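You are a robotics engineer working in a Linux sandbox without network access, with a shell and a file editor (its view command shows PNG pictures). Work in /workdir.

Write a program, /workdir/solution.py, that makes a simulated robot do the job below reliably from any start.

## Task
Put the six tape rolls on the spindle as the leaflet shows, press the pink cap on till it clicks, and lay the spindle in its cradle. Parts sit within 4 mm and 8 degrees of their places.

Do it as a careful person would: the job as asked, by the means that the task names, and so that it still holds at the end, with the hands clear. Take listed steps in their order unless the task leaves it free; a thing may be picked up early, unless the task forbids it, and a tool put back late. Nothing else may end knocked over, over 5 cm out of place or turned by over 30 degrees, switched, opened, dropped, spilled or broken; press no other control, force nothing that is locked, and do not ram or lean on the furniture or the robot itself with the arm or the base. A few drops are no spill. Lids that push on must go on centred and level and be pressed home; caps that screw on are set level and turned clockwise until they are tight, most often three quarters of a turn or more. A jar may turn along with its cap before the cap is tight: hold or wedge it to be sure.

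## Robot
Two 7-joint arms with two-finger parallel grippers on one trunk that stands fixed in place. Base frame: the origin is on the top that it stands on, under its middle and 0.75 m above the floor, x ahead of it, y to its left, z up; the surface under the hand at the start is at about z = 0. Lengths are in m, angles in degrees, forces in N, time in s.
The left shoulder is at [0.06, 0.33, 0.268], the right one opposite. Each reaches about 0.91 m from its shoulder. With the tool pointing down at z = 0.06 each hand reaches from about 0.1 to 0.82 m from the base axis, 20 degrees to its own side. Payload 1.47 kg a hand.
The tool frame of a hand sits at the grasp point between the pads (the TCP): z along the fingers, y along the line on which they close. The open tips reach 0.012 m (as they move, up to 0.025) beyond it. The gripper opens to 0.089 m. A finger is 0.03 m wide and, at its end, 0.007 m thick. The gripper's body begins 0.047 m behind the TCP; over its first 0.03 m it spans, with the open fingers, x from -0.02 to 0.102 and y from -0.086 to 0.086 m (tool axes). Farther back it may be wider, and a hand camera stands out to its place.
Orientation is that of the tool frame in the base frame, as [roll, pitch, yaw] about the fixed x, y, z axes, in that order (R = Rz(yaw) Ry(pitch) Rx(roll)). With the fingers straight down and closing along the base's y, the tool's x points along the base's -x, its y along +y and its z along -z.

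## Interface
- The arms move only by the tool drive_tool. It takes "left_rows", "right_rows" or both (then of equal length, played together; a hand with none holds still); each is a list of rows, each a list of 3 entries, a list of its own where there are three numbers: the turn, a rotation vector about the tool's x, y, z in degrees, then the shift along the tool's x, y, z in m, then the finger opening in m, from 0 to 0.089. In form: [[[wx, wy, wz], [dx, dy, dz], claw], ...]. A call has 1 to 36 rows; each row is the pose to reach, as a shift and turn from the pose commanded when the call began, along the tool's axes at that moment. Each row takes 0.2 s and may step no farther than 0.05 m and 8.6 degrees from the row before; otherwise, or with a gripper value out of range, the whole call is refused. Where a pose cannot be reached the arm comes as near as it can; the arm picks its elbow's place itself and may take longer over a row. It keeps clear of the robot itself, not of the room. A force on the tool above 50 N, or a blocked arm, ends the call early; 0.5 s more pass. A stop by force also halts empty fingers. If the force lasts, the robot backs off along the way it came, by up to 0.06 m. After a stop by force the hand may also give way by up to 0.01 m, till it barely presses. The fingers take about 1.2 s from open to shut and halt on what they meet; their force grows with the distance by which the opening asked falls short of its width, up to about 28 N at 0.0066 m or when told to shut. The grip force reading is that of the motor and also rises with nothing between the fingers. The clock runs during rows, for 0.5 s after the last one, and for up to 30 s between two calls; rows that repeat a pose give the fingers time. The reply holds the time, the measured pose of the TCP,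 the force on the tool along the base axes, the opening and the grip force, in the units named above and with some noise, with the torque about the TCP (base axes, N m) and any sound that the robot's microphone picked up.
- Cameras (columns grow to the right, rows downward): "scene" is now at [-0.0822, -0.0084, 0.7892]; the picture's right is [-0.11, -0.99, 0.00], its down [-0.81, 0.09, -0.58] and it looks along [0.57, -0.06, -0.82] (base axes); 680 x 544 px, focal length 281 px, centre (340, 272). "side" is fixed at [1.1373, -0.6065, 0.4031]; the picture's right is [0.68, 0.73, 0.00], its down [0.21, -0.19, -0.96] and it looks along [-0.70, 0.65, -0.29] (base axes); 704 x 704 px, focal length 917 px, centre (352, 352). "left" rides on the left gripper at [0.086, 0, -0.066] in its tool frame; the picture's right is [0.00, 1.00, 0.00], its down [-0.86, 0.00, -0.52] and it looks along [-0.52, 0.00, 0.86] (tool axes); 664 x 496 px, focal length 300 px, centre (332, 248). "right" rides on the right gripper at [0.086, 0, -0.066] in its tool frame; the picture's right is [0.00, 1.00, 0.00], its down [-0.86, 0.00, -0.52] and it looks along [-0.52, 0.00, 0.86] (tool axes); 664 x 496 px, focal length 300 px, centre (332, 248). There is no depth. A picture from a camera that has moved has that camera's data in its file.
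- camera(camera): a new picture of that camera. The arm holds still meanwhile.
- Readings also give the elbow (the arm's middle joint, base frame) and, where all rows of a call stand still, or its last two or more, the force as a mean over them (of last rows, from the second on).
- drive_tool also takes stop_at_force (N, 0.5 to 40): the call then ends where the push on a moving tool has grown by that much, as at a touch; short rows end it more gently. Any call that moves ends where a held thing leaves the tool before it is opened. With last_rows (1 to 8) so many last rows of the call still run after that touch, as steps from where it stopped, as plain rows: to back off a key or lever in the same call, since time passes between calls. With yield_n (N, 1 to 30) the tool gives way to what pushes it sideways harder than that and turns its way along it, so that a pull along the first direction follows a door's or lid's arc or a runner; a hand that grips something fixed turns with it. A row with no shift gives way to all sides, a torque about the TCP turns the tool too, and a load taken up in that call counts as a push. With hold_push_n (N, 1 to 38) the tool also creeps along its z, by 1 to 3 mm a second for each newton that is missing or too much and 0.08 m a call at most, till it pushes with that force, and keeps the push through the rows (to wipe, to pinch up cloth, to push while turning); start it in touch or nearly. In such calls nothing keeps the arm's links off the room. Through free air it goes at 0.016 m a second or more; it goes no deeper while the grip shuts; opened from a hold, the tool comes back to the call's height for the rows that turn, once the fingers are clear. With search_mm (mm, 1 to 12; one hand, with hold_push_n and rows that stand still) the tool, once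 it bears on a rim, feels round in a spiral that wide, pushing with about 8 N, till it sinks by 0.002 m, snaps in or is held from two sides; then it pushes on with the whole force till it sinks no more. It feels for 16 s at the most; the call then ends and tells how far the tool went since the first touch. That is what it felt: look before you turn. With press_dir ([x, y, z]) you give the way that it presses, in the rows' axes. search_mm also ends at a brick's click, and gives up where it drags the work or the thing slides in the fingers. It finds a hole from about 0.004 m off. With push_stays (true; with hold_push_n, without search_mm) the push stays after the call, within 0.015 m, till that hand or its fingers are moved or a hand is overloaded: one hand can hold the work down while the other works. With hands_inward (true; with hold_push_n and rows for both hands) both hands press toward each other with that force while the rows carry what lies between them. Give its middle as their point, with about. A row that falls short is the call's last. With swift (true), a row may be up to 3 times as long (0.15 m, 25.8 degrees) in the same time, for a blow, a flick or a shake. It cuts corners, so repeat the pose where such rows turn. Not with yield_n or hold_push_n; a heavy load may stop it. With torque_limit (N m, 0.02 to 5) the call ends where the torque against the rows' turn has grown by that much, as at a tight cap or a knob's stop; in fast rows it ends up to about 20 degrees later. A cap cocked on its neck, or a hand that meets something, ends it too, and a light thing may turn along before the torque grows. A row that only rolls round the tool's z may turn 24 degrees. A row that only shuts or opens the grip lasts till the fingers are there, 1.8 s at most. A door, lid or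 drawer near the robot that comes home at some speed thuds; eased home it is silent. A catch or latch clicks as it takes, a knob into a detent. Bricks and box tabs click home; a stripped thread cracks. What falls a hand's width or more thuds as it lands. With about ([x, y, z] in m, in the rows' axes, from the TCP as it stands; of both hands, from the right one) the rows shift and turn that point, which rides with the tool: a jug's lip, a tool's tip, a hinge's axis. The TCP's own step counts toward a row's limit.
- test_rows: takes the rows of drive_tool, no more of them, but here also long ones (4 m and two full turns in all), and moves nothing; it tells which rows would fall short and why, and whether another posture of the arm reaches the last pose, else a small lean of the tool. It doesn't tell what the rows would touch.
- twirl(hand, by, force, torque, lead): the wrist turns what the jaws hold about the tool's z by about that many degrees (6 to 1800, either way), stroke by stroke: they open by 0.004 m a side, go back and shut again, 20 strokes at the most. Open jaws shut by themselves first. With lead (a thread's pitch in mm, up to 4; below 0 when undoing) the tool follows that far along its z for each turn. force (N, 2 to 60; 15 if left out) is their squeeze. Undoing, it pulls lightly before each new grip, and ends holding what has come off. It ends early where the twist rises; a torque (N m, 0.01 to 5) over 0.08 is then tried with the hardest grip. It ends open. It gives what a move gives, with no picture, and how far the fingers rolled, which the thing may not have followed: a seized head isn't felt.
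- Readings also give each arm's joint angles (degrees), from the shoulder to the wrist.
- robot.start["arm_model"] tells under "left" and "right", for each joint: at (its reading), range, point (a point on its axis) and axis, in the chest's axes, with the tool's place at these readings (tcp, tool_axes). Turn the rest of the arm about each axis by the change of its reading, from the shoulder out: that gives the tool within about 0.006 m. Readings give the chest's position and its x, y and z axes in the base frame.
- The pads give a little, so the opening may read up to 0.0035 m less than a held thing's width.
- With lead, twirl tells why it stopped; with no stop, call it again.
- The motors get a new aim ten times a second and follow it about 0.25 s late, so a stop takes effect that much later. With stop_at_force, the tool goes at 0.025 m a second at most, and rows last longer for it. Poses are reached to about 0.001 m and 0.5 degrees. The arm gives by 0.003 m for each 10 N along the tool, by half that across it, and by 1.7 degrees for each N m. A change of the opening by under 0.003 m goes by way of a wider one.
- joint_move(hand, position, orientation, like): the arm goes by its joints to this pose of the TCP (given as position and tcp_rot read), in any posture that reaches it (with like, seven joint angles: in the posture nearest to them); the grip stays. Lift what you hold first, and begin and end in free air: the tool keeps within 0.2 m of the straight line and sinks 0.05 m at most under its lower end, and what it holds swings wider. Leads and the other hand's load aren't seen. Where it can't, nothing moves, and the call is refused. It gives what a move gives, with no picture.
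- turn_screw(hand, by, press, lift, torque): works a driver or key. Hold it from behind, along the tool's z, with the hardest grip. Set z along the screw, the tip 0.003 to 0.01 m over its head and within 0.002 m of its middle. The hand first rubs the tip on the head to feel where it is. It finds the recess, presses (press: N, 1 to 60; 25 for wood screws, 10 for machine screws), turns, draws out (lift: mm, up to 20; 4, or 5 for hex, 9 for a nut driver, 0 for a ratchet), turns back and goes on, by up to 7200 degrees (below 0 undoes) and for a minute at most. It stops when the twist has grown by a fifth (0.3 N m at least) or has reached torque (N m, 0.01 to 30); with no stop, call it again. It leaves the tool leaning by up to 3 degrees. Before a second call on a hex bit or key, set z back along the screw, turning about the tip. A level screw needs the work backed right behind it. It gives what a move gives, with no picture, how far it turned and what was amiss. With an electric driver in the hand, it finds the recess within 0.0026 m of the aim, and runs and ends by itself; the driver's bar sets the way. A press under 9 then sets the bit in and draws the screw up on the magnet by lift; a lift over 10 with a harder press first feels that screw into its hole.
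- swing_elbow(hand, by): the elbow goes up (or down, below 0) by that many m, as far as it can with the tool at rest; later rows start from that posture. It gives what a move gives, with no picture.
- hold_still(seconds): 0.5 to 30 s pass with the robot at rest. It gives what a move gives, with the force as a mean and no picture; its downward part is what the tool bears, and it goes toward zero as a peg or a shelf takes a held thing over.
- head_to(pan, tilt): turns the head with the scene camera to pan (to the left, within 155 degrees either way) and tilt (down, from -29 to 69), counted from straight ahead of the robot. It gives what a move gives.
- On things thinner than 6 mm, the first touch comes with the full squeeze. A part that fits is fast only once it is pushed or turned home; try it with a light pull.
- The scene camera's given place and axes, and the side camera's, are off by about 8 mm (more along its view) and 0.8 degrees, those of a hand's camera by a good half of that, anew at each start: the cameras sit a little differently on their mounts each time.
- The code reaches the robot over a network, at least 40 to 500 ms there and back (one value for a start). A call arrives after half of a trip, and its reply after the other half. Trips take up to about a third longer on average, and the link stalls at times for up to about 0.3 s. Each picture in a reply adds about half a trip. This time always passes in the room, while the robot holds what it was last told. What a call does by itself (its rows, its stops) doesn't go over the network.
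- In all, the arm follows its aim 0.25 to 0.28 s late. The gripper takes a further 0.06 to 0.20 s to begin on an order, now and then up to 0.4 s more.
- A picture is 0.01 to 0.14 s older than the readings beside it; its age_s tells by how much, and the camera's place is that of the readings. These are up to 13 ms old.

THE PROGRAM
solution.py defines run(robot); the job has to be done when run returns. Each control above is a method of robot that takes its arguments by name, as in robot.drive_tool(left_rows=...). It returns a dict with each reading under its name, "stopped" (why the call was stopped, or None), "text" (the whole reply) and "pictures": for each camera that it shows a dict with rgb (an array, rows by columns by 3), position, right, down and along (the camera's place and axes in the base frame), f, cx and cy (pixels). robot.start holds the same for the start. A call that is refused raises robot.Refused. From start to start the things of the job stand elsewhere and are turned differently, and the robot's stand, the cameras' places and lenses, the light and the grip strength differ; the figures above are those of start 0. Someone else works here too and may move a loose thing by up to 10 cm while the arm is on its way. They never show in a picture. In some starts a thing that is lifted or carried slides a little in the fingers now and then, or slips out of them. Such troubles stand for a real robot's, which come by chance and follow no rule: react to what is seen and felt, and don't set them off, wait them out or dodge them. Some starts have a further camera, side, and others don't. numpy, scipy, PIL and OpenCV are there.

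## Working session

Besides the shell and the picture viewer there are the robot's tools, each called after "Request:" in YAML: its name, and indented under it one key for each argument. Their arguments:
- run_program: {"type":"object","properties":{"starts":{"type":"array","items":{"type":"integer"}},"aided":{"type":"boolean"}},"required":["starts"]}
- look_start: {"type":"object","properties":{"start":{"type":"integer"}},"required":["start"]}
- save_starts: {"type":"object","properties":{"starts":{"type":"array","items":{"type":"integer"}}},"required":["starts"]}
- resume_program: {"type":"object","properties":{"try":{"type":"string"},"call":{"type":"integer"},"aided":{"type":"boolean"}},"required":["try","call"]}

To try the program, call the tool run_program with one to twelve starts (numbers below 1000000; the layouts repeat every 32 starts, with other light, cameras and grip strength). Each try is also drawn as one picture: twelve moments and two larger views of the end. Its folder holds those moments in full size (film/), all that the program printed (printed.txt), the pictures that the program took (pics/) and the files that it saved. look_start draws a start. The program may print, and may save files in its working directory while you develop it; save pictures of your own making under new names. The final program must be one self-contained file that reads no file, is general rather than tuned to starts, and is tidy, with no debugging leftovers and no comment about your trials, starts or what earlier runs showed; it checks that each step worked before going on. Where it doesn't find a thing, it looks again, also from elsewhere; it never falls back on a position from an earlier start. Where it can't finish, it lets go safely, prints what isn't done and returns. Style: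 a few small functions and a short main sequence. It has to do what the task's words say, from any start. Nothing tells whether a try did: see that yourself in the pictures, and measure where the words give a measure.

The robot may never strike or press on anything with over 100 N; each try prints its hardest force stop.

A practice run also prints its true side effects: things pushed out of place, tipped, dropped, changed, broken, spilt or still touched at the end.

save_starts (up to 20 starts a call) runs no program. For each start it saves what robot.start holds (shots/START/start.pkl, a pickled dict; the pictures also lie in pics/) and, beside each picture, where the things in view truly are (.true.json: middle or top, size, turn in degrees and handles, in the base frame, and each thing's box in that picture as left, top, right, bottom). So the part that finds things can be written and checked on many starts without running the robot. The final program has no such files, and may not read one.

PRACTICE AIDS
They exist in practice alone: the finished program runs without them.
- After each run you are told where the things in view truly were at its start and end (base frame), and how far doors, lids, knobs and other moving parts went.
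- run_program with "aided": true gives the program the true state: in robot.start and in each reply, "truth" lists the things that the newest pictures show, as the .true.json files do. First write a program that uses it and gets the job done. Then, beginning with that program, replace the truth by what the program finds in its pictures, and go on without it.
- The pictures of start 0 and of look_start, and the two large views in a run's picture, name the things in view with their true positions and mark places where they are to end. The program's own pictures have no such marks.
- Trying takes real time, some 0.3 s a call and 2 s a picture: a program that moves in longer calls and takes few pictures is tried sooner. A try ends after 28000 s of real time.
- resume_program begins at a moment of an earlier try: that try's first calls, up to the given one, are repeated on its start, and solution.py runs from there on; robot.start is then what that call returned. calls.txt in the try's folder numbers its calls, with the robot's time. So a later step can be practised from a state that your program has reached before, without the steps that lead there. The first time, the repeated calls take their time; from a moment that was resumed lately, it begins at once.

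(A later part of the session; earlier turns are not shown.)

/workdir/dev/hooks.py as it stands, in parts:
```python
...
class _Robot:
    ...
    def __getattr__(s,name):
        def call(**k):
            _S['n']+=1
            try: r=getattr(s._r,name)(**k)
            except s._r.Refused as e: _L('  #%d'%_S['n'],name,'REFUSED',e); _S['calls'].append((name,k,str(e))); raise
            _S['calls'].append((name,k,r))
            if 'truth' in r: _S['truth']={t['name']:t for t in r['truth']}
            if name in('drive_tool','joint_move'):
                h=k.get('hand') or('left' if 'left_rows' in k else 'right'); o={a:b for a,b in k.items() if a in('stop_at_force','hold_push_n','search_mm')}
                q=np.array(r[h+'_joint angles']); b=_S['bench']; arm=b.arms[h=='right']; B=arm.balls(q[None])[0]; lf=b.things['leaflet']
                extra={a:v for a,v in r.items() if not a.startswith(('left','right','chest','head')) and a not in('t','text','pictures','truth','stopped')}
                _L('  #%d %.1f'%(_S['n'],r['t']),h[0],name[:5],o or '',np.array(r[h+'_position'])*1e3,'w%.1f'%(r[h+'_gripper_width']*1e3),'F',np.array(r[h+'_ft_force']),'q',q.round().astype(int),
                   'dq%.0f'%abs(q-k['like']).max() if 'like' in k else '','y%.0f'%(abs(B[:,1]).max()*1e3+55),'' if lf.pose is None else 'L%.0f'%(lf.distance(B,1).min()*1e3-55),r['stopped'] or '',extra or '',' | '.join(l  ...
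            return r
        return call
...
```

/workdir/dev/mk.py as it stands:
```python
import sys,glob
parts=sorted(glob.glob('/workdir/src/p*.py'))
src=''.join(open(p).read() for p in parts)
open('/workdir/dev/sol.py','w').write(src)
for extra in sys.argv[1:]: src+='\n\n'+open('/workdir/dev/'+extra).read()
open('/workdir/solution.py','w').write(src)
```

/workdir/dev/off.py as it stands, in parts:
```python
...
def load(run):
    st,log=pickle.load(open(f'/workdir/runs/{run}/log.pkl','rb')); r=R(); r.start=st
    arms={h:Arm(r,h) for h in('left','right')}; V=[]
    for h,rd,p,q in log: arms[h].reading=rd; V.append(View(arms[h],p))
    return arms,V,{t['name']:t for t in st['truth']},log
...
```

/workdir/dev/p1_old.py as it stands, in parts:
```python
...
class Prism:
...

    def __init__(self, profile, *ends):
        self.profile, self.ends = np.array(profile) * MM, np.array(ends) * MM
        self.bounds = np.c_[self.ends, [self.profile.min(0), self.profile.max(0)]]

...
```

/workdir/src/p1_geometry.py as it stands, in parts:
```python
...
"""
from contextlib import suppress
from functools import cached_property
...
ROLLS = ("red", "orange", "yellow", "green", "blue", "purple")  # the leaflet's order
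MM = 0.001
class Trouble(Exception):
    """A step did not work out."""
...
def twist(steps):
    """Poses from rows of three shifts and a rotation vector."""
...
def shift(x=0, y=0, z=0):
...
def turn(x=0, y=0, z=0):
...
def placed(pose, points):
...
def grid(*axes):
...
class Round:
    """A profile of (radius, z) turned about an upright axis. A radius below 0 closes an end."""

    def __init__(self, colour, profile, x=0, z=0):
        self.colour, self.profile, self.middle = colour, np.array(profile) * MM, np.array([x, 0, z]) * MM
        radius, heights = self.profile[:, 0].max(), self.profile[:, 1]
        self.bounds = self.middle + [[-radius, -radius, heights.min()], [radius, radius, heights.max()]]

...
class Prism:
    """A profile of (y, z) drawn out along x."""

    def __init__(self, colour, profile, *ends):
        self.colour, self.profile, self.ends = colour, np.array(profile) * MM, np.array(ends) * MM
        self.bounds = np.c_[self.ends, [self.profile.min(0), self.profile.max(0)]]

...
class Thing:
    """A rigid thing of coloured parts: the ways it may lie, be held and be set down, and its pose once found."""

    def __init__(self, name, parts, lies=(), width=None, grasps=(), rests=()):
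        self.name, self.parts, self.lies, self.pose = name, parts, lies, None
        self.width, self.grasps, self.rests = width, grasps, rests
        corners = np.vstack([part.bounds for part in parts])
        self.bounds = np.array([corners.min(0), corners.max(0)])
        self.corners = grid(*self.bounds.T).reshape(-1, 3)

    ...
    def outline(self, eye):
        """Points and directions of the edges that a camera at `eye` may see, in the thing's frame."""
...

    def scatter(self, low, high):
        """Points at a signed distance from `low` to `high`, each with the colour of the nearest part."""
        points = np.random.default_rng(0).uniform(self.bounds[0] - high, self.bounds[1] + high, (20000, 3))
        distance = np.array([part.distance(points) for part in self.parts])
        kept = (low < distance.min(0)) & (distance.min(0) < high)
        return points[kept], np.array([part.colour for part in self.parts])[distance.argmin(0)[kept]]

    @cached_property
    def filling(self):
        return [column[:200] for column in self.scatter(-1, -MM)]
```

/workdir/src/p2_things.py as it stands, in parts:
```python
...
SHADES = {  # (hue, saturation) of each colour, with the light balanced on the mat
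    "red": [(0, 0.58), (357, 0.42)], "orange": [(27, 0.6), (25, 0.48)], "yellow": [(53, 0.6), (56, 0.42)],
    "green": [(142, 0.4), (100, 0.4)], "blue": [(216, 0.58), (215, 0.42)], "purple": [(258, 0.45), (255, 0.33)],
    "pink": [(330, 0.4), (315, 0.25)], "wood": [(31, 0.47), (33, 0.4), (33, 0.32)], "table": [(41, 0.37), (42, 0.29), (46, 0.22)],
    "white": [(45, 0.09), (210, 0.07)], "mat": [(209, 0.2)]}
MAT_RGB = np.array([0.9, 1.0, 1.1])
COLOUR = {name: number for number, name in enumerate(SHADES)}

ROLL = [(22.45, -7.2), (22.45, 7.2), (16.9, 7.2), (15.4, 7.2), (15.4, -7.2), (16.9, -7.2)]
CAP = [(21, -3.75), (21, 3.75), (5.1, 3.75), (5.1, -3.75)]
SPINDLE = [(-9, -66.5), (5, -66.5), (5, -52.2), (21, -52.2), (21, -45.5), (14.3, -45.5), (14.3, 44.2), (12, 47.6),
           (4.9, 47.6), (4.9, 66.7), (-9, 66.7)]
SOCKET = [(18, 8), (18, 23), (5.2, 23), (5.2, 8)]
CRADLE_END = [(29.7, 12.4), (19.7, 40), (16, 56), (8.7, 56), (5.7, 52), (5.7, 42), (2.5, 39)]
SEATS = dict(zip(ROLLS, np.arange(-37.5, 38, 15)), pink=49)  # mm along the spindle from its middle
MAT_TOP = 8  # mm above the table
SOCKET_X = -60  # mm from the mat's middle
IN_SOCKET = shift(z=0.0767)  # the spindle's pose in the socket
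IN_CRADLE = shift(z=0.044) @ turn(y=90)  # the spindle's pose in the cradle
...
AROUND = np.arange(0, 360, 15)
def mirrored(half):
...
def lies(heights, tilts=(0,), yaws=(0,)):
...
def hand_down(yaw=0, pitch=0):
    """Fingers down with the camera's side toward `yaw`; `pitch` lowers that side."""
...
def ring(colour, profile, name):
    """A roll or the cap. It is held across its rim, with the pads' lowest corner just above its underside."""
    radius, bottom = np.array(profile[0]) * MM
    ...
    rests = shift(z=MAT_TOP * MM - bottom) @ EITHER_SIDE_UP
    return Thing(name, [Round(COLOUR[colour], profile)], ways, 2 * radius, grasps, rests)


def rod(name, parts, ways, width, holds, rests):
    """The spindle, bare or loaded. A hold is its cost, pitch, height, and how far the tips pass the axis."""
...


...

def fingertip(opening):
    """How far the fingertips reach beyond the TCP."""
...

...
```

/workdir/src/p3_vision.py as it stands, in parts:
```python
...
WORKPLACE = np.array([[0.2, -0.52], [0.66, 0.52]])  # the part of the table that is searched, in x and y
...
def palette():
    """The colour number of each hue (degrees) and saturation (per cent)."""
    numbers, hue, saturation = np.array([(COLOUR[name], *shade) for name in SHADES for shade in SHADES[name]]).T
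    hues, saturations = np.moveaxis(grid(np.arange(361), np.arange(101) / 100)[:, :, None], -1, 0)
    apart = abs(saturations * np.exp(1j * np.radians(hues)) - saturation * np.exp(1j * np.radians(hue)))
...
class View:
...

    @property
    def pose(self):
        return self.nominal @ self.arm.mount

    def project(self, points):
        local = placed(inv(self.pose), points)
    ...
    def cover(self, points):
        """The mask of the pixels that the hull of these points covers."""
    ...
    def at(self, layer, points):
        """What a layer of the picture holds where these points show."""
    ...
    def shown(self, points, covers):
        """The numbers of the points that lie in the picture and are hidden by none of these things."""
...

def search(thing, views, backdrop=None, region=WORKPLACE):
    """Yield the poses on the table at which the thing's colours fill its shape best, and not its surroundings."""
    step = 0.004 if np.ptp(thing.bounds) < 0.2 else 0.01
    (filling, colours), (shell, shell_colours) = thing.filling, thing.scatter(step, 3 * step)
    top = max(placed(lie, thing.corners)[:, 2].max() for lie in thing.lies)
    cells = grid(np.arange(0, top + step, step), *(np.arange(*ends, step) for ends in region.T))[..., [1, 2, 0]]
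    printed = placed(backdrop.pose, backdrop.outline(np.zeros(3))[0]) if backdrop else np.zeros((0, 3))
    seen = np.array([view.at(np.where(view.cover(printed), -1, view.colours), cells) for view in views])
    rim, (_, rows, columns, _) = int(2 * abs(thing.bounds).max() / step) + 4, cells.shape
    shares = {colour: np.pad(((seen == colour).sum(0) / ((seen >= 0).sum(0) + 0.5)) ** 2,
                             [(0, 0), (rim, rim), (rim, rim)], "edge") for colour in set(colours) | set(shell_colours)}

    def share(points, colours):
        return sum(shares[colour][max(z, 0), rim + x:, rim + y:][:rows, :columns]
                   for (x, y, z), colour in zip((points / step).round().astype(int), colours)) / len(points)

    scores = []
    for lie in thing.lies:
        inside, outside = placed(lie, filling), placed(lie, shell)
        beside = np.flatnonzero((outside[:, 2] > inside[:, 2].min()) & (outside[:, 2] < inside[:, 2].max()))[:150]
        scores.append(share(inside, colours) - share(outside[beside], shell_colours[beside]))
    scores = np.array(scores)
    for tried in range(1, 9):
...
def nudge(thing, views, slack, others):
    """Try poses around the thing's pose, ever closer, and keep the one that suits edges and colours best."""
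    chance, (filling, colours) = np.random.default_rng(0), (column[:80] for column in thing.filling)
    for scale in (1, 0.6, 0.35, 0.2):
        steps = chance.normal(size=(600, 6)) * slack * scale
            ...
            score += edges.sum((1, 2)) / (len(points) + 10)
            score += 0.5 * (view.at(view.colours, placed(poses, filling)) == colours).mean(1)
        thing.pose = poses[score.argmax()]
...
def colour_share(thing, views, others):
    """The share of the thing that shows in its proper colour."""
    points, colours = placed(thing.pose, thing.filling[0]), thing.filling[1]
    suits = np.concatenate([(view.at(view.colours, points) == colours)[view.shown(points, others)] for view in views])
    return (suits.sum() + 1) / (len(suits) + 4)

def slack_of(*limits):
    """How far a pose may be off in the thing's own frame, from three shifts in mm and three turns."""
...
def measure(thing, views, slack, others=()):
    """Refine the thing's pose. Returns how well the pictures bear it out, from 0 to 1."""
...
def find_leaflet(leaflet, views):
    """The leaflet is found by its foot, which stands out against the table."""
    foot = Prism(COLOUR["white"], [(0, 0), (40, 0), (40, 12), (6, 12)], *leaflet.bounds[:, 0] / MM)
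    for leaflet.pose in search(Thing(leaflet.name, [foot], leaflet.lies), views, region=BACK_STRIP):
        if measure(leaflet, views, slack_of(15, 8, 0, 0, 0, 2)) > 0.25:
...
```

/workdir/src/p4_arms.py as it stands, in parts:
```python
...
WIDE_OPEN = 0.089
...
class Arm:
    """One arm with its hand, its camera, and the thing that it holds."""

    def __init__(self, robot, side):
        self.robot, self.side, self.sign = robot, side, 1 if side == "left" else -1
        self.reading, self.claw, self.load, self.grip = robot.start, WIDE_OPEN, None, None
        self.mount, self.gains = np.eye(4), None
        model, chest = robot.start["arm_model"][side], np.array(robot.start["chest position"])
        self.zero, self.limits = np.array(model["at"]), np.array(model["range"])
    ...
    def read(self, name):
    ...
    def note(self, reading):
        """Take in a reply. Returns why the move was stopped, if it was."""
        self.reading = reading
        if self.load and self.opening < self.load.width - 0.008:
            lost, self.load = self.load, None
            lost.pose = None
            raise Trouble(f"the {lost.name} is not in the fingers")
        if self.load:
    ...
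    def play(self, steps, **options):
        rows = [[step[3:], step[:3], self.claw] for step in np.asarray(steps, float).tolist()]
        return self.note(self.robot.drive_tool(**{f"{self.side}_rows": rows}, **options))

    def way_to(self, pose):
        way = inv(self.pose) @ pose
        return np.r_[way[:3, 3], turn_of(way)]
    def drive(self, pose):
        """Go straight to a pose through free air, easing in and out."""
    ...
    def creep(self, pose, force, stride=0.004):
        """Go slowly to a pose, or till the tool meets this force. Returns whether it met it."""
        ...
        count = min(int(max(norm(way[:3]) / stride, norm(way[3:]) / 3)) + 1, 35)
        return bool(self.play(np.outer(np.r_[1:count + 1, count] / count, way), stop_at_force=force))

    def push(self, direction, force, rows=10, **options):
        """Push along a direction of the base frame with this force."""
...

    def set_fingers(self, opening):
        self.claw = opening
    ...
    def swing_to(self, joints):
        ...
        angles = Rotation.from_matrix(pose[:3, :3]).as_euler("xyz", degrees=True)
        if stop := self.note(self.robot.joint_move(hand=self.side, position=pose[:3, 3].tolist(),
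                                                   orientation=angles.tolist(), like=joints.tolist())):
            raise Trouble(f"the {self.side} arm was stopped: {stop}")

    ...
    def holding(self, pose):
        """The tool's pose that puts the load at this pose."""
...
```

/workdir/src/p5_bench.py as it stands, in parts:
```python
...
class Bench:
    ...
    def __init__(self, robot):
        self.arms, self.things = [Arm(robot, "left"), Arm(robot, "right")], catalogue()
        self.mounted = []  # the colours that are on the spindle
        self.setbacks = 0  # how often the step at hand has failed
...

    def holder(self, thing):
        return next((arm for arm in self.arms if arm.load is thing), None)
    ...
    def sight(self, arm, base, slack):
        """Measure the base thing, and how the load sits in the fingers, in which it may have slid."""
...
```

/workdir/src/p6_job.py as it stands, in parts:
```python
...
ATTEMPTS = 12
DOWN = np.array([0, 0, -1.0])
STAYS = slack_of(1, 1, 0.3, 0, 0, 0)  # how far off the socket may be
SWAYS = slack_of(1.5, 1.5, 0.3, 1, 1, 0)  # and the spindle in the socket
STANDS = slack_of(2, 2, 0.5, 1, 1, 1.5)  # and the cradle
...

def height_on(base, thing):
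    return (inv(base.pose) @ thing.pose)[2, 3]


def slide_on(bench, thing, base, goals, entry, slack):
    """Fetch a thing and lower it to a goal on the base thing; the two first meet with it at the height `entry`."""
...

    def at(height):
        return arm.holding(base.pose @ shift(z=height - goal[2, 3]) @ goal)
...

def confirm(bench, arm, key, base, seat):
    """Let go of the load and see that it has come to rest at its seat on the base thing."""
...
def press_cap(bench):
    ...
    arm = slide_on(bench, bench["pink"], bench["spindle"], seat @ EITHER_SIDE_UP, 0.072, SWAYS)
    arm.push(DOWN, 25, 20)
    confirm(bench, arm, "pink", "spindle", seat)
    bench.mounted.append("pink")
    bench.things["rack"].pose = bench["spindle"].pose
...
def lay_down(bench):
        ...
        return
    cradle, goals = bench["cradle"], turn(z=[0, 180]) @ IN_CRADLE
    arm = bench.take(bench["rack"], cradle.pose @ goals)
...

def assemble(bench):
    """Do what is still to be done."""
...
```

```bash
cd /workdir; python3 - <<'EOF'
def sub(p,*pairs):
    s=open(p).read()
    for a,b in pairs:
        assert a in s,(p,a)
        s=s.replace(a,b)
    open(p,'w').write(s)
def between(p,a,b):
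    s=open(p).read(); i=s.index(a); return s[i:s.index(b,i)] if b else s[i:]
p='src/p1_geometry.py'
sub(p,('''    def __init__(self, colour, profile, x=0, z=0):
        self.colour, self.profile, self.middle = colour, np.array(profile) * MM, np.array([x, 0, z]) * MM''','''    def __init__(self, profile, x=0, z=0):
        self.profile, self.middle = np.array(profile) * MM, np.array([x, 0, z]) * MM'''),
('''    def __init__(self, colour, profile, *ends):
        self.colour, self.profile, self.ends = colour, np.array(profile) * MM, np.array(ends) * MM''','''    def __init__(self, profile, *ends):
        self.profile, self.ends = np.array(profile) * MM, np.array(ends) * MM'''),
('''A rigid thing of coloured parts: the ways it may lie, be held and be set down, and its pose once found.''','''A rigid thing: its looks, the ways it may lie, be held and be set down, and its pose once it is found.'''),
('''name, parts, lies=(), width=None, grasps=(), rests=()):
        self.name, self.parts, self.lies, self.pose = name, parts, lies, None''','''name, colours, parts, lies=(), width=None, grasps=(), rests=()):
        self.name, self.colours, self.parts, self.lies, self.pose = name, colours, parts, lies, None'''),
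(between(p,'    def scatter(self',None),'''    def scatter(self, low, high):
        """Points at a signed distance from `low` to `high`, in the thing's frame."""
        points = np.random.default_rng(0).uniform(self.bounds[0] - high, self.bounds[1] + high, (20000, 3))
        distance = np.min([part.distance(points) for part in self.parts], 0)
        return points[(low < distance) & (distance < high)]

    @cached_property
    def filling(self):
        return self.scatter(-1, -MM)[:200]
'''))
p='src/p2_things.py'
sub(p,(between(p,'SPINDLE = [','SOCKET = ['),'''SPINDLE = [(-9, -67), (5, -67), (5, -53), (21, -53), (21, -46), (14.3, -46), (14.3, 43.7), (12, 47), (4.9, 47),
           (4.9, 66.2), (-9, 66.2)]
'''),
("np.arange(-37.5, 38, 15)), pink=49)","np.arange(-38.5, 38, 15)), pink=50.5)"),("shift(z=0.0767)","shift(z=0.077)"),
('COLOUR = {name: number for number, name in enumerate(SHADES)}\n',''),
('''"pink": [(330, 0.4), (315, 0.25)], "wood": [(31, 0.47), (33, 0.4), (33, 0.32)], "table": [(41, 0.37), (42, 0.29), (46, 0.22)],
    "white": [(45, 0.09), (210, 0.07)], "mat": [(209, 0.2)]}''','''"pink": [(330, 0.4), (315, 0.25)], "white": [(45, 0.09), (210, 0.07)], "mat": [(209, 0.2)],
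    "wood": [(31, 0.47), (33, 0.4), (33, 0.32)], "table": [(41, 0.37), (42, 0.29), (46, 0.22)]}'''),
("Thing(name, [Round(COLOUR[colour], profile)],","Thing(name, [colour], [Round(profile)],"),
(between(p,'def rod(','def fingertip'),'''def rod_grasps(width, holds):
    """Grasps across the spindle. A hold is its cost, pitch, height, and how far the tips pass the axis."""
    return [(cost, shift(z=height * MM) @ hand_down(0, pitch) @ shift(z=beyond * MM - fingertip(width)))
            for cost, pitch, height, beyond in holds]


def bare_spindle():
    ways = lies((67, 75))
    for height, tilt in ((64, 25), (54, 45), (40, 65), (23, 93)):
        ways += lies([height], [tilt], AROUND)
    holds = [(abs(pitch) / 60 + (beyond < 12) / 3, pitch, 21, beyond)
             for pitch in (0, 20, -20, 45, -45, 60, -60, 75, -75) for beyond in (12, 6)]
    rests = np.array(lies([75]) + lies([24], [95], AROUND[::6]))
    return Thing("spindle", ["white"], [Round(SPINDLE)], ways, 0.0286, rod_grasps(0.0286, holds), rests)


def loaded_spindle():
    parts = [Round(SPINDLE)] + [Round(ROLL if colour in ROLLS else CAP, z=z) for colour, z in SEATS.items()]
    ways = lies([77]) + lies((27, 50), [90], AROUND)
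    holds = [(abs(abs(pitch) - 70) / 40, pitch, 0, 12) for pitch in (60, -60, 70, -70, 80, -80, 90, -90)]
    rests = np.array(lies([30], [90], AROUND[::6]))
    return Thing("loaded spindle", ["white", *SEATS], parts, ways, 0.0449, rod_grasps(0.0449, holds), rests)


def catalogue():
    end, askew = mirrored(CRADLE_END), np.arange(-9, 10, 3)
    cradle = [Prism(mirrored([(31.6, 2.8), (31.6, 12.4)]), -62.5, 62.5), Prism(end, 55.3, 62.7), Prism(end, -62.7, -55.3)]
    mat = [Prism(mirrored([(259.6, 0), (259.6, MAT_TOP)]), -129.6, 129.6), Round(SOCKET, x=SOCKET_X)]
    leaflet = [Prism([(0, 0), (10, 0), (143, 260), (135, 265)], -210, 210)]
    return {**{colour: ring(colour, ROLL, f"{colour} roll") for colour in ROLLS},
            "pink": ring("pink", CAP, "pink cap"), "spindle": bare_spindle(), "rack": loaded_spindle(),
            "cradle": Thing("cradle", ["wood"], cradle, lies((1, 7), [0], np.arange(0, 180, 10))),
            "mat": Thing("mat", ["mat"], mat, lies([0], [0], askew)),
            "socket": Thing("socket", ["wood"], [Round(SOCKET)]),
            "leaflet": Thing("leaflet", ["white"], leaflet, lies([0], [0], 90 + askew))}


'''))
p='src/p3_vision.py'
sub(p,('''    numbers, hue, saturation = np.array([(COLOUR[name], *shade) for name in SHADES for shade in SHADES[name]]).T
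''','''    shades = [(number, *shade) for number, name in enumerate(SHADES) for shade in SHADES[name]]
    numbers, hue, saturation = np.transpose(shades)
'''),
('''    @cached_property
    def edginess(self):''','''    def suits(self, thing, points):
        """Whether the picture has one of the thing's colours where these points show."""
        return np.array([name in thing.colours for name in SHADES] + [False])[self.at(self.colours, points)]

    @cached_property
    def edginess(self):'''),
(between(p,'def search(','    scores = np.array(scores)'),'''def search(thing, views, backdrop=None, region=WORKPLACE):
    """Yield the poses on the table at which the thing's colours fill its shape best, and not its surroundings."""
    step = 0.004 if np.ptp(thing.bounds) < 0.2 else 0.01
    top = max(placed(lie, thing.corners)[:, 2].max() for lie in thing.lies)
    cells = grid(np.arange(0, top + step, step), *(np.arange(*ends, step) for ends in region.T))[..., [1, 2, 0]]
    printed = placed(backdrop.pose, backdrop.outline(np.zeros(3))[0]) if backdrop else np.zeros((0, 3))
    seen = np.array([view.at((view.colours >= 0) & (view.cover(printed) == 0), cells) for view in views])
    suited = seen & [view.suits(thing, cells) for view in views]
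    rim, (_, rows, columns, _) = int(2 * abs(thing.bounds).max() / step) + 4, cells.shape
    shares = np.pad((suited.sum(0) / (seen.sum(0) + 0.5)) ** 2, [(0, 0), (rim, rim), (rim, rim)], "edge")

    def share(points):
        steps = (points / step).round().astype(int)
        return sum(shares[max(z, 0), rim + x:, rim + y:][:rows, :columns] for x, y, z in steps) / len(points)

    scores, shell = [], thing.scatter(step, 3 * step)
    for lie in thing.lies:
        inside, outside = placed(lie, thing.filling), placed(lie, shell)
        beside = outside[(outside[:, 2] > inside[:, 2].min()) & (outside[:, 2] < inside[:, 2].max())]
        scores.append(share(inside) - share(beside[:150]))
'''),
("    chance, (filling, colours) = np.random.default_rng(0), (column[:80] for column in thing.filling)\n","    chance = np.random.default_rng(0)\n"),
("0.5 * (view.at(view.colours, placed(poses, filling)) == colours).mean(1)","0.5 * view.suits(thing, placed(poses, thing.filling[:80])).mean(1)"),
('''    points, colours = placed(thing.pose, thing.filling[0]), thing.filling[1]
    suits = np.concatenate([(view.at(view.colours, points) == colours)[view.shown(points, others)] for view in views])
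''','''    points = placed(thing.pose, thing.filling)
    suits = np.concatenate([view.suits(thing, points[view.shown(points, others)]) for view in views])
'''),
('Prism(COLOUR["white"], [(0, 0), (40','Prism([(0, 0), (40'),
('Thing(leaflet.name, [foot], leaflet.lies)','Thing("foot", ["white"], [foot], leaflet.lies)'))
p='src/p4_arms.py'
sub(p,('''    def __init__(self, robot, side):
        self.robot, self.side, self.sign = robot, side, 1 if side == "left" else -1
        self.reading, self.claw, self.load, self.grip = robot.start, WIDE_OPEN, None, None
        self.mount, self.gains = np.eye(4), None
''','''    def __init__(self, robot, side, sounds):
        self.robot, self.side, self.sign, self.sounds = robot, side, 1 if side == "left" else -1, sounds
        self.reading, self.load, self.grip = robot.start, None, None
        self.aim, self.claw = self.pose, WIDE_OPEN  # the pose and the opening that were last commanded
        self.mount, self.gains = np.eye(4), None  # the camera's true place on the hand, and its colour balance
'''),
('''        self.reading = reading
        if self.load and''','''        self.reading = reading
        self.sounds += re.findall("snap|pop", str(reading.get("heard")))
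        if reading["stopped"] or norm((self.aim - self.pose)[:3, 3]) > 0.003:
            self.aim = self.pose
        if self.load and'''),
('''        return self.note(self.robot.drive_tool(**{f"{self.side}_rows": rows}, **options))
''','''        reading = self.robot.drive_tool(**{f"{self.side}_rows": rows}, **options)
        self.aim = self.aim @ twist(steps[-1])
        return self.note(reading)
'''),
("way = inv(self.pose) @ pose","way = inv(self.aim) @ pose"),
(between(p,'    def push(self','    def set_fingers'),''),
('''        if stop := self.note(self.robot.joint_move(hand=self.side, position=pose[:3, 3].tolist(),
                                                   orientation=angles.tolist(), like=joints.tolist())):
''','''        reading = self.robot.joint_move(hand=self.side, position=pose[:3, 3].tolist(), orientation=angles.tolist(),
                                        like=joints.tolist())
        self.aim = pose
        if stop := self.note(reading):
'''))
sub('src/p1_geometry.py',("from contextlib","import re\nfrom contextlib"))
sub('src/p5_bench.py',('''        self.arms, self.things = [Arm(robot, "left"), Arm(robot, "right")], catalogue()
''','''        self.sounds = []  # the snaps and pops that were heard
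        self.arms, self.things = [Arm(robot, side, self.sounds) for side in ("left", "right")], catalogue()
'''),('''    def holder(self''','''    @property
    def clicked(self):
        return self.sounds[-1:] == ["snap"]

    def holder(self'''))
p='src/p6_job.py'
sub(p,('DOWN = np.array([0, 0, -1.0])\n',''),
('''

def height_on''','''PECKS = np.array([(0, 0), (0, 0), (1.2, 0), (-1.2, 0), (0, 1.2), (0, -1.2), (1.6, 1.6), (-1.6, -1.6), (1.6, -1.6),
                  (-1.6, 1.6)]) * MM  # where a part is tried, from where it seems to fit


def height_on'''),
(between(p,'    def at(height)','def confirm'),'''    def at(height, peck=(0, 0)):
        return arm.holding(base.pose @ shift(*peck, height - goal[2, 3]) @ goal)

    bench.sight(arm, base, slack)
    for peck in PECKS:
        arm.drive(at(entry + 0.008))
        bench.sight(arm, base, slack)
        arm.drive(at(entry + 0.003, peck))
        arm.creep(at(entry - 0.007, peck), 6, 0.0012)
        if height_on(base, thing) < entry - 0.005:
            arm.creep(at(goal[2, 3], peck), 5, 0.002)
            return arm
    raise Trouble(f"the {thing.name} does not go in")


'''),
('''    arm.push(DOWN, 25, 20)
    confirm(bench, arm, "pink", "spindle", seat)
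''','''    for force in (10, 14, 18, 23, 29, 36):
        if not bench.clicked:
            arm.creep(shift(z=-0.018) @ arm.aim, force, 0.0008)
    confirm(bench, arm, "pink", "spindle", seat)
    if not bench.clicked:
        raise Trouble("the cap has not clicked home")
'''),
(between(p,'    cradle, goals = bench','def assemble'),'''    goals = shift(z=-MM) @ turn(z=[0, 180]) @ IN_CRADLE
    arm = slide_on(bench, bench["rack"], bench["cradle"], goals, 0.076, STANDS)
    confirm(bench, arm, "rack", "cradle", IN_CRADLE)


'''))
sub('dev/hooks.py',("r['stopped'] or '',extra or '',' | '.join(l for l in r['text'].split('\\n') if not l.startswith(('left','right','chest','head','t:','truth'))) if o.get('hold_push_n') else '')","(r['stopped'] or '').replace('the force on the tool changed by as much as was asked','touch')[:90].split(';')[0],{a:v for a,v in extra.items() if not a.startswith('stopped')} or '')"))
sub('dev/rp.py',("Arm(r,h)","Arm(r,h,[])")); sub('dev/off.py',("Arm(r,h)","Arm(r,h,[])"))
EOF
cd dev; python3 mk.py hooks.py; cat > t4.py <<'EOF'
from rp import *
arms,V,th,calls=load('011_start20')
s=th['rack']; n0=[n for n in V if n>264][:12]; vs=[V[n] for n in n0]
find_leaflet(th['leaflet'],vs); print(th['leaflet'].pose[:3,3])
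for s.pose in list(search(s,vs,th['leaflet']))[:3]:
    p=s.pose[:3,3]*1e3; print(p,measure(s,vs[:6],slack_of(3,3,3,9,9,5)),s.pose[:3,3]*1e3,colour_share(s,vs,()))
s.pose=shift(.39,-.04,.077); print(measure(s,[V[264]],slack_of(2,2,1,3,3,0)),s.pose[:3,3]*1e3)
EOF
python3 t4.py
```

```text
[ 0.3 -0.   0. ]
[388. -40.  77.] 0.7993780047171499 [389.9 -40.1  76.4] 0.9548482605477424
[396. -40.  77.] 0.7939255849291359 [389.9 -40.1  76.4] 0.9545115585384042
[380. -44.  77.] 0.7957804282568983 [389.9 -40.1  76.4] 0.9552572706935123
0.7614800243966048 [390.7 -38.9  76.9]
```

```bash
cd /workdir/dev; echo "ATTEMPTS=5" >> hooks.py; python3 mk.py hooks.py
```

```text
(no output)
```

Request:
run_program:
  starts: [20,6,0,8]
  aided: true

```text
start 20: the program ran to its end; ended at 652 s after 287 calls; force stops 0; side effects: none; picture: runs/012_start20/film.png
truly, at the start (base frame, m): wooden cradle middle [0.516, -0.04, 0.036], turned 90.0 degrees; tape spindle middle [0.468, -0.18, 0.075], turned 17.0 degrees; red tape roll middle [0.353, 0.091, 0.016], turned -164.0 degrees; orange tape roll middle [0.342, -0.118, 0.016], turned 122.0 degrees; yellow tape roll middle [0.594, 0.047, 0.012], turned -90.0 degrees; green tape roll middle [0.611, -0.248, 0.008], turned -2.0 degrees; blue tape roll middle [0.611, -0.09, 0.008], turned -35.0 degrees; purple tape roll middle [0.448, 0.198, 0.016], turned 30.0 degrees; end cap middle [0.581, 0.176, 0.012], turned -66.0 degrees; rack leaflet middle [0.186, -0.035, 0.133], turned 92.0 degrees; tape board middle [0.45, -0.04, 0.012], turned 90.0 degrees
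truly, at the end (base frame, m): wooden cradle middle [0.516, -0.04, 0.036], turned 90.0 degrees; tape spindle middle [0.516, -0.037, 0.069], turned -15.0 degrees; red tape roll middle [0.516, 0.0, 0.079], turned 171.0 degrees; orange tape roll middle [0.516, -0.015, 0.074], turned -155.0 degrees; yellow tape roll middle [0.516, -0.03, 0.07], turned 147.0 degrees; green tape roll middle [0.516, -0.045, 0.066], turned -14.0 degrees; blue tape roll middle [0.516, -0.06, 0.062], turned -15.0 degrees; purple tape roll middle [0.516, -0.074, 0.058], turned -5.0 degrees; end cap middle [0.516, -0.086, 0.056], turned 125.0 degrees; tape board middle [0.45, -0.04, 0.012], turned 90.0 degrees

start 6: the program ran to its end; ended at 692 s after 306 calls; force stops 0; side effects: none; picture: runs/012_start6/film.png
truly, at the start (base frame, m): wooden cradle middle [0.391, -0.197, 0.036], turned -152.0 degrees; tape spindle middle [0.35, 0.268, 0.075], turned 4.0 degrees; red tape roll middle [0.526, 0.189, 0.016], turned -47.0 degrees; orange tape roll middle [0.317, 0.184, 0.015], turned 145.0 degrees; yellow tape roll middle [0.577, 0.281, 0.016], turned 64.0 degrees; green tape roll middle [0.557, -0.291, 0.008], turned 178.0 degrees; blue tape roll middle [0.492, -0.053, 0.016], turned 0.0 degrees; purple tape roll middle [0.352, 0.091, 0.016], turned 48.0 degrees; end cap middle [0.472, 0.044, 0.012], turned 1.0 degrees; rack leaflet middle [0.175, 0.06, 0.133], turned 90.0 degrees; tape board middle [0.45, 0.06, 0.012], turned 90.0 degrees
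truly, at the end (base frame, m): wooden cradle middle [0.391, -0.195, 0.036], turned -150.0 degrees; tape spindle middle [0.387, -0.198, 0.07], turned 113.0 degrees; red tape roll middle [0.355, -0.217, 0.079], turned 112.0 degrees; orange tape roll middle [0.367, -0.209, 0.075], turned 118.0 degrees; yellow tape roll middle [0.38, -0.201, 0.071], turned -16.0 degrees; green tape roll middle [0.393, -0.194, 0.066], turned 124.0 degrees; blue tape roll middle [0.406, -0.186, 0.062], turned -51.0 degrees; purple tape roll middle [0.418, -0.179, 0.058], turned -36.0 degrees; end cap middle [0.428, -0.173, 0.056], turned -37.0 degrees; tape board middle [0.45, 0.06, 0.012], turned 90.0 degrees

start 0: the program ran to its end; ended at 873 s after 414 calls; force stops 0; side effects: none; picture: runs/012_start0/film.png
truly, at the start (base frame, m): wooden cradle middle [0.54, -0.013, 0.036], turned 59.0 degrees; tape spindle middle [0.442, -0.145, 0.025], turned -159.0 degrees; red tape roll middle [0.356, 0.174, 0.016], turned -28.0 degrees; orange tape roll middle [0.333, -0.219, 0.016], turned 116.0 degrees; yellow tape roll middle [0.618, -0.139, 0.008], turned -96.0 degrees; green tape roll middle [0.495, -0.311, 0.013], turned -26.0 degrees; blue tape roll middle [0.435, 0.052, 0.016], turned -7.0 degrees; purple tape roll middle [0.549, 0.13, 0.016], turned -133.0 degrees; end cap middle [0.459, 0.229, 0.01], turned -120.0 degrees; rack leaflet middle [0.18, -0.045, 0.133], turned 92.0 degrees; tape board middle [0.45, -0.04, 0.012], turned 90.0 degrees
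truly, at the end (base frame, m): wooden cradle middle [0.54, -0.013, 0.036], turned 60.0 degrees; tape spindle middle [0.541, -0.014, 0.052], turned -30.0 degrees; red tape roll middle [0.56, 0.019, 0.051], turned -30.0 degrees; orange tape roll middle [0.552, 0.006, 0.051], turned -30.0 degrees; yellow tape roll middle [0.544, -0.008, 0.051], turned -30.0 degrees; green tape roll middle [0.536, -0.021, 0.051], turned 149.0 degrees; blue tape roll middle [0.529, -0.034, 0.051], turned 150.0 degrees; purple tape roll middle [0.521, -0.047, 0.051], turned -30.0 degrees; end cap middle [0.515, -0.057, 0.052], turned -30.0 degrees; tape board middle [0.45, -0.04, 0.012], turned 90.0 degrees
Setback: it found no way there; nothing moved.
Setback: the spindle is not in the fingers.
Setback: it found no way there; nothing moved.
Setback: it found no way there; nothing moved.

start 8: the program ran to its end; ended at 716 s after 329 calls; force stops 0; side effects: none; picture: runs/012_start8/film.png
truly, at the start (base frame, m): wooden cradle middle [0.548, 0.122, 0.036], turned -82.0 degrees; tape spindle middle [0.562, 0.329, 0.067], turned -108.0 degrees; red tape roll middle [0.447, 0.325, 0.014], turned -100.0 degrees; orange tape roll middle [0.397, -0.168, 0.016], turned -136.0 degrees; yellow tape roll middle [0.431, 0.054, 0.016], turned 148.0 degrees; green tape roll middle [0.601, -0.244, 0.008], turned -145.0 degrees; blue tape roll middle [0.558, -0.074, 0.016], turned 159.0 degrees; purple tape roll middle [0.424, 0.163, 0.016], turned -97.0 degrees; end cap middle [0.581, -0.003, 0.012], turned -94.0 degrees; tape board middle [0.45, 0.06, 0.012], turned 90.0 degrees; rack leaflet middle [0.176, -0.019, 0.133], turned 92.0 degrees
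truly, at the end (base frame, m): wooden cradle middle [0.548, 0.122, 0.036], turned -82.0 degrees; tape spindle middle [0.547, 0.122, 0.052], turned 8.0 degrees; red tape roll middle [0.542, 0.16, 0.051], turned 8.0 degrees; orange tape roll middle [0.544, 0.145, 0.051], turned 9.0 degrees; yellow tape roll middle [0.547, 0.129, 0.051], turned 8.0 degrees; green tape roll middle [0.548, 0.114, 0.051], turned 8.0 degrees; blue tape roll middle [0.551, 0.099, 0.051], turned 8.0 degrees; purple tape roll middle [0.553, 0.084, 0.051], turned 8.0 degrees; end cap middle [0.555, 0.072, 0.052], turned -172.0 degrees; tape board middle [0.45, 0.06, 0.012], turned 90.0 degrees
Setback: it found no way there; nothing moved.
```

```bash
cd /workdir; for s in 20 6; do awk '/== press_cap/{p=1} p' runs/012_start$s/dev.log | awk '/stop_at_force.: 6/{p=1} p' | cut -c1-250 | sed 's/ q \[[^]]*\]//; s/stop_at_force//' | tail -42; echo; done; grep -B4 -A1 "REFUSED\|TROUBLE" runs/012_start0/dev.log runs/012_start8/dev.log | cut -d/ -f3- | cut -c1-220
```

```text
  #254 559.2 l drive {'': 6} [392.2 -42.9 165.5] w41.9 F [-0.4  0.   0. ]  y387 L112  
  #255 561.7 l drive {'': 5} [392.9 -43.4 153.3] w41.9 F [-1.5  0.8  2.7]  y382 L112  
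  #256 564.8 l drive {'': 10} [392.7 -43.8 152.1] w41.9 F [-0.8  0.7  1.3]  y382 L112 stopped in row 12 (left hand): touch {'heard': 'snap'}
  #257 566.3 l drive  [392.6 -43.9 152.1] w57.7 F [ 0.   0.4 -0.3]  y382 L112  
  #258 568.4 l drive  [386.9 -34.1 211.3] w57.7 F [ 0.6 -0.2  0.7]  y408 L111  
    M1 pink cap sup 0.86 col 0.98 moved [-0.4 -0.1  0.4] [0.2 0.1 0. ] err [0.6 0.1 0.9] tilt 0.1/0
== lay_down cpu 206
  #261 575.3 l joint  [414.6  22.9 199.8] w57.7 F [-0.2 -0.5 -0.5] dq3 y425 L84  
    M1 loaded spindle sup 0.81 col 0.92 moved [-1.7  0.3  0. ] [ 0.   0.2 -0. ] err [ 1.4  1.7 -0.1] tilt 0.1/0
  #264 584.7 l drive  [414.5  24.1 101.6] w60.6 F [-0.2 -0.6 -0.6]  y397 L74  
    M1 loaded spindle sup 0.77 col 0.95 moved [ 0.  -0.1  0.2] [-0.1 -0.4  0. ] err [1.3 1.6 0.1] tilt 0.3/0
  #267 594.0 l drive {'': 5} [404.3  -2.2  90.5] w60.6 F [-0.1  0.3 -0.1]  y382 L76  
    M1 loaded spindle sup 0.70 col 0.90 moved [-0.2 -0.1  0.2] [ 0.1  0.1 -0. ] err [1.3 1.8 0.3] tilt 0.2/0
  #270 604.1 l drive {'': 5} [395.  -28.2  81.5] w60.6 F [0.2 0.1 0. ]  y370 L76  
  #271 605.8 l drive  [395.1 -28.1  81.7] w45.2 F [-0.2 -0.4 -1. ]  y370 L77  
  #272 607.9 l drive {'': 15} [394.9 -28.1 101.8] w45.2 F [-0.1  0.  -0.9]  y378 L81  
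  #273 610.4 l drive  [396.2 -28.2 164. ] w45.2 F [ 0.  -0.6 -1.3]  y400 L89  
  #274 613.9 l joint  [517.4 -44.9 125.8] w45.2 F [ 0.6  0.2 -1.1] dq1 y328 L75  
    M1 loaded spindle sup 0.64 col 0.97 moved [ 5.8 -0.2  3. ] [ -1.6 -13.5   0. ] err [-0.2 -5.7 -4.1] tilt 76.5/90
    M1 cradle sup 0.58 col 0.84 moved [-0.4  0.5  0.1] [ 0.   0.1 -0. ] err [ 0.3 -0.7 -0.3] tilt 0.1/0
  #277 623.9 l drive  [516.2 -45.5 107.7] w45.2 F [-0.2  0.4 -1. ]  y333 L57  
    M1 loaded spindle sup 0.62 col 0.93 moved [0.1 0.1 0. ] [0.1 0.  0. ] err [-0.1 -4.4 -5.2] tilt 89.9/103
    M1 cradle sup 0.56 col 0.81 moved [-0.3  0.1 -0. ] [-0.   0.2 -0.1] err [ 0.2 -0.8 -0.3] tilt 0.3/0
  #280 633.5 l drive  [516.5 -45.3 103.6] w45.2 F [ 0.4 -0.1 -1.2]  y333 L56  
  #281 636.2 l drive {'': 6} [516.5 -44.9  92.2] w45.2 F [ 0.4  0.2 -1.2]  y333 L54  
  #282 638.9 l drive {'': 5} [516.2 -46.5  79.2] w45.2 F [-0.7 -0.7 -0.2]  y333 L51 stopped in row 10 (left hand): touch 
  #283 640.4 l drive  [516.3 -45.6  79.5] w60.2 F [ 0.   0.  -0.3]  y333 L52  
  #284 642.3 l drive  [516.3 -78.2 129.3] w60.2 F [-0.6 -0.3 -0.3]  y335 L26  
    M1 loaded spindle sup 0.37 col 0.96 moved [-0.8  0.2  0.3] [ 0.3  0.2 -0. ] err [ -0.   -3.5 -16.6] tilt 90.4/106
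  #287 652.1 l joint  [439.8 369.8 300. ] w60.2 F [-1.  -0.5 -0.4] dq1 y490 L64  
END cpu 244

  #272 600.1 l drive {'': 6} [388.2  62.3 164.6] w41.5 F [0.4 0.2 0.3]  y397 L58  
  #273 602.6 l drive {'': 5} [388.3  61.4 153.3] w41.5 F [0.9 0.6 0.9]  y394 L58 stopped in row 9 (left hand): touch 
  #274 605.5 l drive {'': 10} [389.4  61.2 151.7] w41.5 F [0.5 0.  1. ]  y394 L58 stopped in row 11 (left hand): touch {'heard': 'snap'}
  #275 606.9 l drive  [388.5  61.  151.9] w57.6 F [0.1 0.5 0.3]  y394 L58  
  #276 608.8 l drive  [399.   52.9 209.9] w57.6 F [-0.4 -0.4  0.5]  y397 L57  
    M1 pink cap sup 0.70 col 0.97 moved [-0.   0.   0.2] [-0.   0.1  0. ] err [-1.  -0.8  0. ] tilt 0.1/0
== lay_down cpu 231
  #279 613.6 l joint  [439.  370.9 299.9] w57.6 F [-0.8 -0.3  0.1] dq1 y491 L28  
  #280 617.1 r joint  [450.2  31.  199.1] w61.1 F [0.8 0.3 0.6] dq4 y364 L52  
    M1 loaded spindle sup 0.72 col 0.92 moved [0.5 0.4 0.3] [ 0.1 -0.1  0. ] err [-1.  -0.  -0.4] tilt 0.4/0
  #283 625.9 r drive  [449.5  32.  101. ] w61.1 F [-0.8 -0.3 -0.5]  y355 L44  
    M1 loaded spindle sup 0.72 col 0.95 moved [-0.  -0.1  0.5] [0.1 0.  0. ] err [-0.9 -0.1  0.1] tilt 0.4/0
  #286 635.2 r drive {'': 5} [423.5  43.7  91.4] w61.1 F [-0.1 -0.2 -0.3]  y344 L48  
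    M1 loaded spindle sup 0.70 col 0.86 moved [-0.  -0.6  0.3] [-0.1  0.  -0. ] err [-0.4 -0.4  0.4] tilt 0.3/0
  #289 644.8 r drive {'': 5} [398.8  54.6  81.9] w61.1 F [0.7 0.  0.7]  y338 L51  
  #290 646.7 r drive  [399.   54.7  81.9] w45.1 F [-0.1  0.3  0.8]  y337 L51  
  #291 648.8 r drive {'': 15} [399.2  54.4 101.6] w45.1 F [ 0.2 -0.6 -2.3]  y341 L54  
  #292 651.3 r drive  [398.5  54.6 165.4] w45.1 F [ 0.2 -0.1 -0.1]  y349 L61  
  #293 655.6 r joint  [ 394.  -194.8  126.4] w45.1 F [-0.6  0.1 -1.2] dq5 y432 L82  
    M1 loaded spindle sup 0.63 col 0.91 moved [-0.9 -0.   3.4] [  1.6 -10.6   0. ] err [5.1 2.3 1. ] tilt 79.6/90
    M1 cradle sup 0.63 col 0.84 moved [ 0.4 -0.1  0.2] [ 0.1 -0.4  0. ] err [-0.4 -0.6 -0.5] tilt 0.2/0
  #296 665.1 r drive  [ 393.  -195.5  101. ] w45.1 F [ 0.  -0.3 -1.9]  y410 L87  
    M1 loaded spindle sup 0.65 col 0.89 moved [0.1 0.1 0.4] [ 0.  -0.3 -0. ] err [5.9 2.8 0.4] tilt 89.5/101
    M1 cradle sup 0.71 col 0.78 moved [0.  0.2 0.3] [ 0.1 -0.  -0. ] err [-0.5 -0.5 -0.2] tilt 0.3/0
  #299 674.5 r drive  [ 392.5 -195.6   96. ] w45.1 F [-0.7  0.3 -1.3]  y408 L87  
  #300 677.1 r drive {'': 6} [ 392.  -196.    86.2] w45.1 F [ 0.3 -0.1 -1.4]  y407 L87  
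  #301 679.1 r drive {'': 5} [ 393.2 -196.4   79.4] w45.1 F [ 1.2  0.8 -0.5]  y405 L87 stopped in row 7 (right hand): touch 
  #302 680.6 r drive  [ 392.9 -195.3   79.5] w60.8 F [-0.2 -0.1  0.1]  y405 L87  
  #303 682.4 r drive  [ 419.6 -178.5  130.1] w60.8 F [ 0.7  0.3 -0.4]  y403 L87  
    M1 loaded spindle sup 0.35 col 0.93 moved [0.5 0.4 0.2] [-0.3 -1.  -0. ] err [  3.4   0.9 -18.7] tilt 88.8/106
  #306 692.0 r joint  [ 439.9 -369.   299.9] w60.8 F [-0.2 -0.2  0.7] dq1 y489 L75  
END cpu 269

dev.log-  #52 102.3 r drive {'stop_at_force': 5} [ 453.4 -169.6   43. ] w43.9 F [-0.3 -0.4 -0.1] q [ 28  14 -12 134  35  40  54]  y415 L58  
dev.log-  #53 103.9 r drive  [ 453.3 -169.5   42.8] w28.4 F [ 0.4 -0.4  0.4] q [ 28  14 -12 134  35  40  54]  y415 L58  
dev.log-  #54 105.8 r drive {'stop_at_force': 15} [ 454.1 -169.9   63.7] w28.4 F [-0.8 -0.6 -0.3] q [ 28  11 -13 134  32  43  56]  y423 L59  
dev.log-  #55 108.2 r drive  [ 455.1 -170.3  128.7] w28.4 F [ 0.3  1.1 -0.1] q [ 28   2 -14 132  25  52  64]  y444 L59  
dev.log:  #56 joint_move REFUSED it found no way there; nothing moved
dev.log-  #57 109.3 l drive  [440.1 369.6 299.9] w88.8 F [-0.7 -0.3 -0.7] q [ 13 -20 -16 124  -6  75  -1]  y491 L66  
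dev.log-  #58 111.4 r joint  [ 440.1 -370.7  300.1] w0.0 F [ 0.3 -0.3 -0.6] q [ 31 -23 -32 124 -12  76   5] dq3 y524 L63  {'heard': 'thud'}
dev.log:TROUBLE the spindle is not in the fingers
dev.log-  #59 112.1 l drive  [440.  369.7 299.9] w88.8 F [ 0.8  0.2 -0.2] q [ 13 -20 -16 124  -6  75  -1]  y491 L66 stopped in row 1 (right hand): the held thing left the tool 
--
dev.log-  #108 206.5 r drive {'stop_at_force': 5} [ 512.9 -467.2   31.7] w44.5 F [ 0.  -0.3 -0.2] q [  11   19  -29  135 -109    8  137]  y492 L38  
dev.log-  #109 208.1 r drive  [ 512.9 -467.1   31.7] w28.8 F [-1.  -0.5 -0.3] q [  11   19  -29  135 -109    8  137]  y492 L38  
dev.log-  #110 209.9 r drive {'stop_at_force': 15} [ 512.9 -467.3   51.4] w28.8 F [ 0.3 -0.3 -1.6] q [  12   16  -31  137 -100    8  127]  y495 L40  
dev.log-  #111 212.2 r drive  [ 512.2 -466.8  123.9] w28.8 F [-0.1  0.3 -0.3] q [ 13   0 -31 144 -73  16  95]  y512 L41  
dev.log:  #112 joint_move REFUSED it found no way there; nothing moved
dev.log-  #113 213.3 l drive  [439.8 369.9 299.8] w88.8 F [ 0.3  0.3 -0.2] q [ 13 -20 -16 124  -6  75  -1]  y491 L67  
--
dev.log-  #374 787.5 r drive {'stop_at_force': 5} [393.8 -48.2  82.7] w60.9 F [ 0.6 -0.1  1.1] q [  27   20  -12  132   72   70 -150]  y406 L56  
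dev.log-  #375 789.1 r drive  [393.8 -48.3  82.9] w45.3 F [-0.5 -0.3  0.3] q [  27   20  -12  132   72   70 -150]  y406 L56  
dev.log-  #376 791.1 r drive {'stop_at_force': 15} [393.7 -48.6 102.7] w45.3 F [ 0.7  0.3 -0.7] q [  27   16  -12  133   70   70 -147]  y413 L56  
dev.log-  #377 793.5 r drive  [393.5 -48.2 166.8] w45.7 F [-0.1 -0.5 -1.1] q [  27    7  -12  133   66   73 -138]  y434 L56  
dev.log:  #378 joint_move REFUSED it found no way there; nothing moved
dev.log-  #379 794.9 l drive  [440.3 370.1 300. ] w74.1 F [-0.6  0.2  0.7] q [ 13 -20 -16 124  -6  75  -1]  y491 L66  
--
dev.log-  #289 636.1 r drive {'stop_at_force': 5} [394.3  50.2  80.3] w61.1 F [0.5 0.8 0.9] q [  34   30  -10  123   85   76 -152]  y358 L57  
dev.log-  #290 637.8 r drive  [394.5  50.1  80.6] w45.4 F [ 0.5  0.2 -0.8] q [  34   30  -10  123   85   76 -152]  y358 L57  
dev.log-  #291 639.6 r drive {'stop_at_force': 15} [394.5  50.2 100.6] w45.4 F [ 0.6 -0.2 -1.4] q [  34   27  -10  124   84   76 -150]  y366 L61  
dev.log-  #292 641.9 r drive  [395.   49.4 163.3] w45.4 F [ 0.2  0.3 -0.8] q [  34   18  -10  125   81   76 -142]  y389 L66  
dev.log:  #293 joint_move REFUSED it found no way there; nothing moved
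dev.log-  #294 643.5 l drive  [440.  369.6 299.5] w73.6 F [ 0.4  0.2 -0.8] q [ 15 -20 -18 124  -6  75   0]  y494 L48  
```

View /workdir/runs/012_start20/fits3.png

```text
The path /workdir/runs/012_start20/fits3.png does not exist. Please provide a valid path.
```

```bash
cd /workdir; python3 - <<'EOF'
import cv2,numpy as np
out=[]
for s in (20,6):
    m=cv2.imread(f'runs/012_start{s}/fits2.png'); T=[m[i:i+330,j:j+330] for i in range(0,m.shape[0],330) for j in range(0,1980,330)]
    try:
        m=cv2.imread(f'runs/012_start{s}/fits3.png'); T+=[m[i:i+330,j:j+330] for i in range(0,m.shape[0],330) for j in range(0,1980,330)]
    except Exception: pass
    T=[t for t in T if t.any()]; out.append(np.hstack(T[-6:]))
cv2.imwrite('pics/m.png',np.vstack(out))
EOF
```

```text
[ WARN:0@0.389] global loadsave.cpp:275 findDecoder imread_('runs/012_start20/fits3.png'): can't open/read file: check file path/integrity
```

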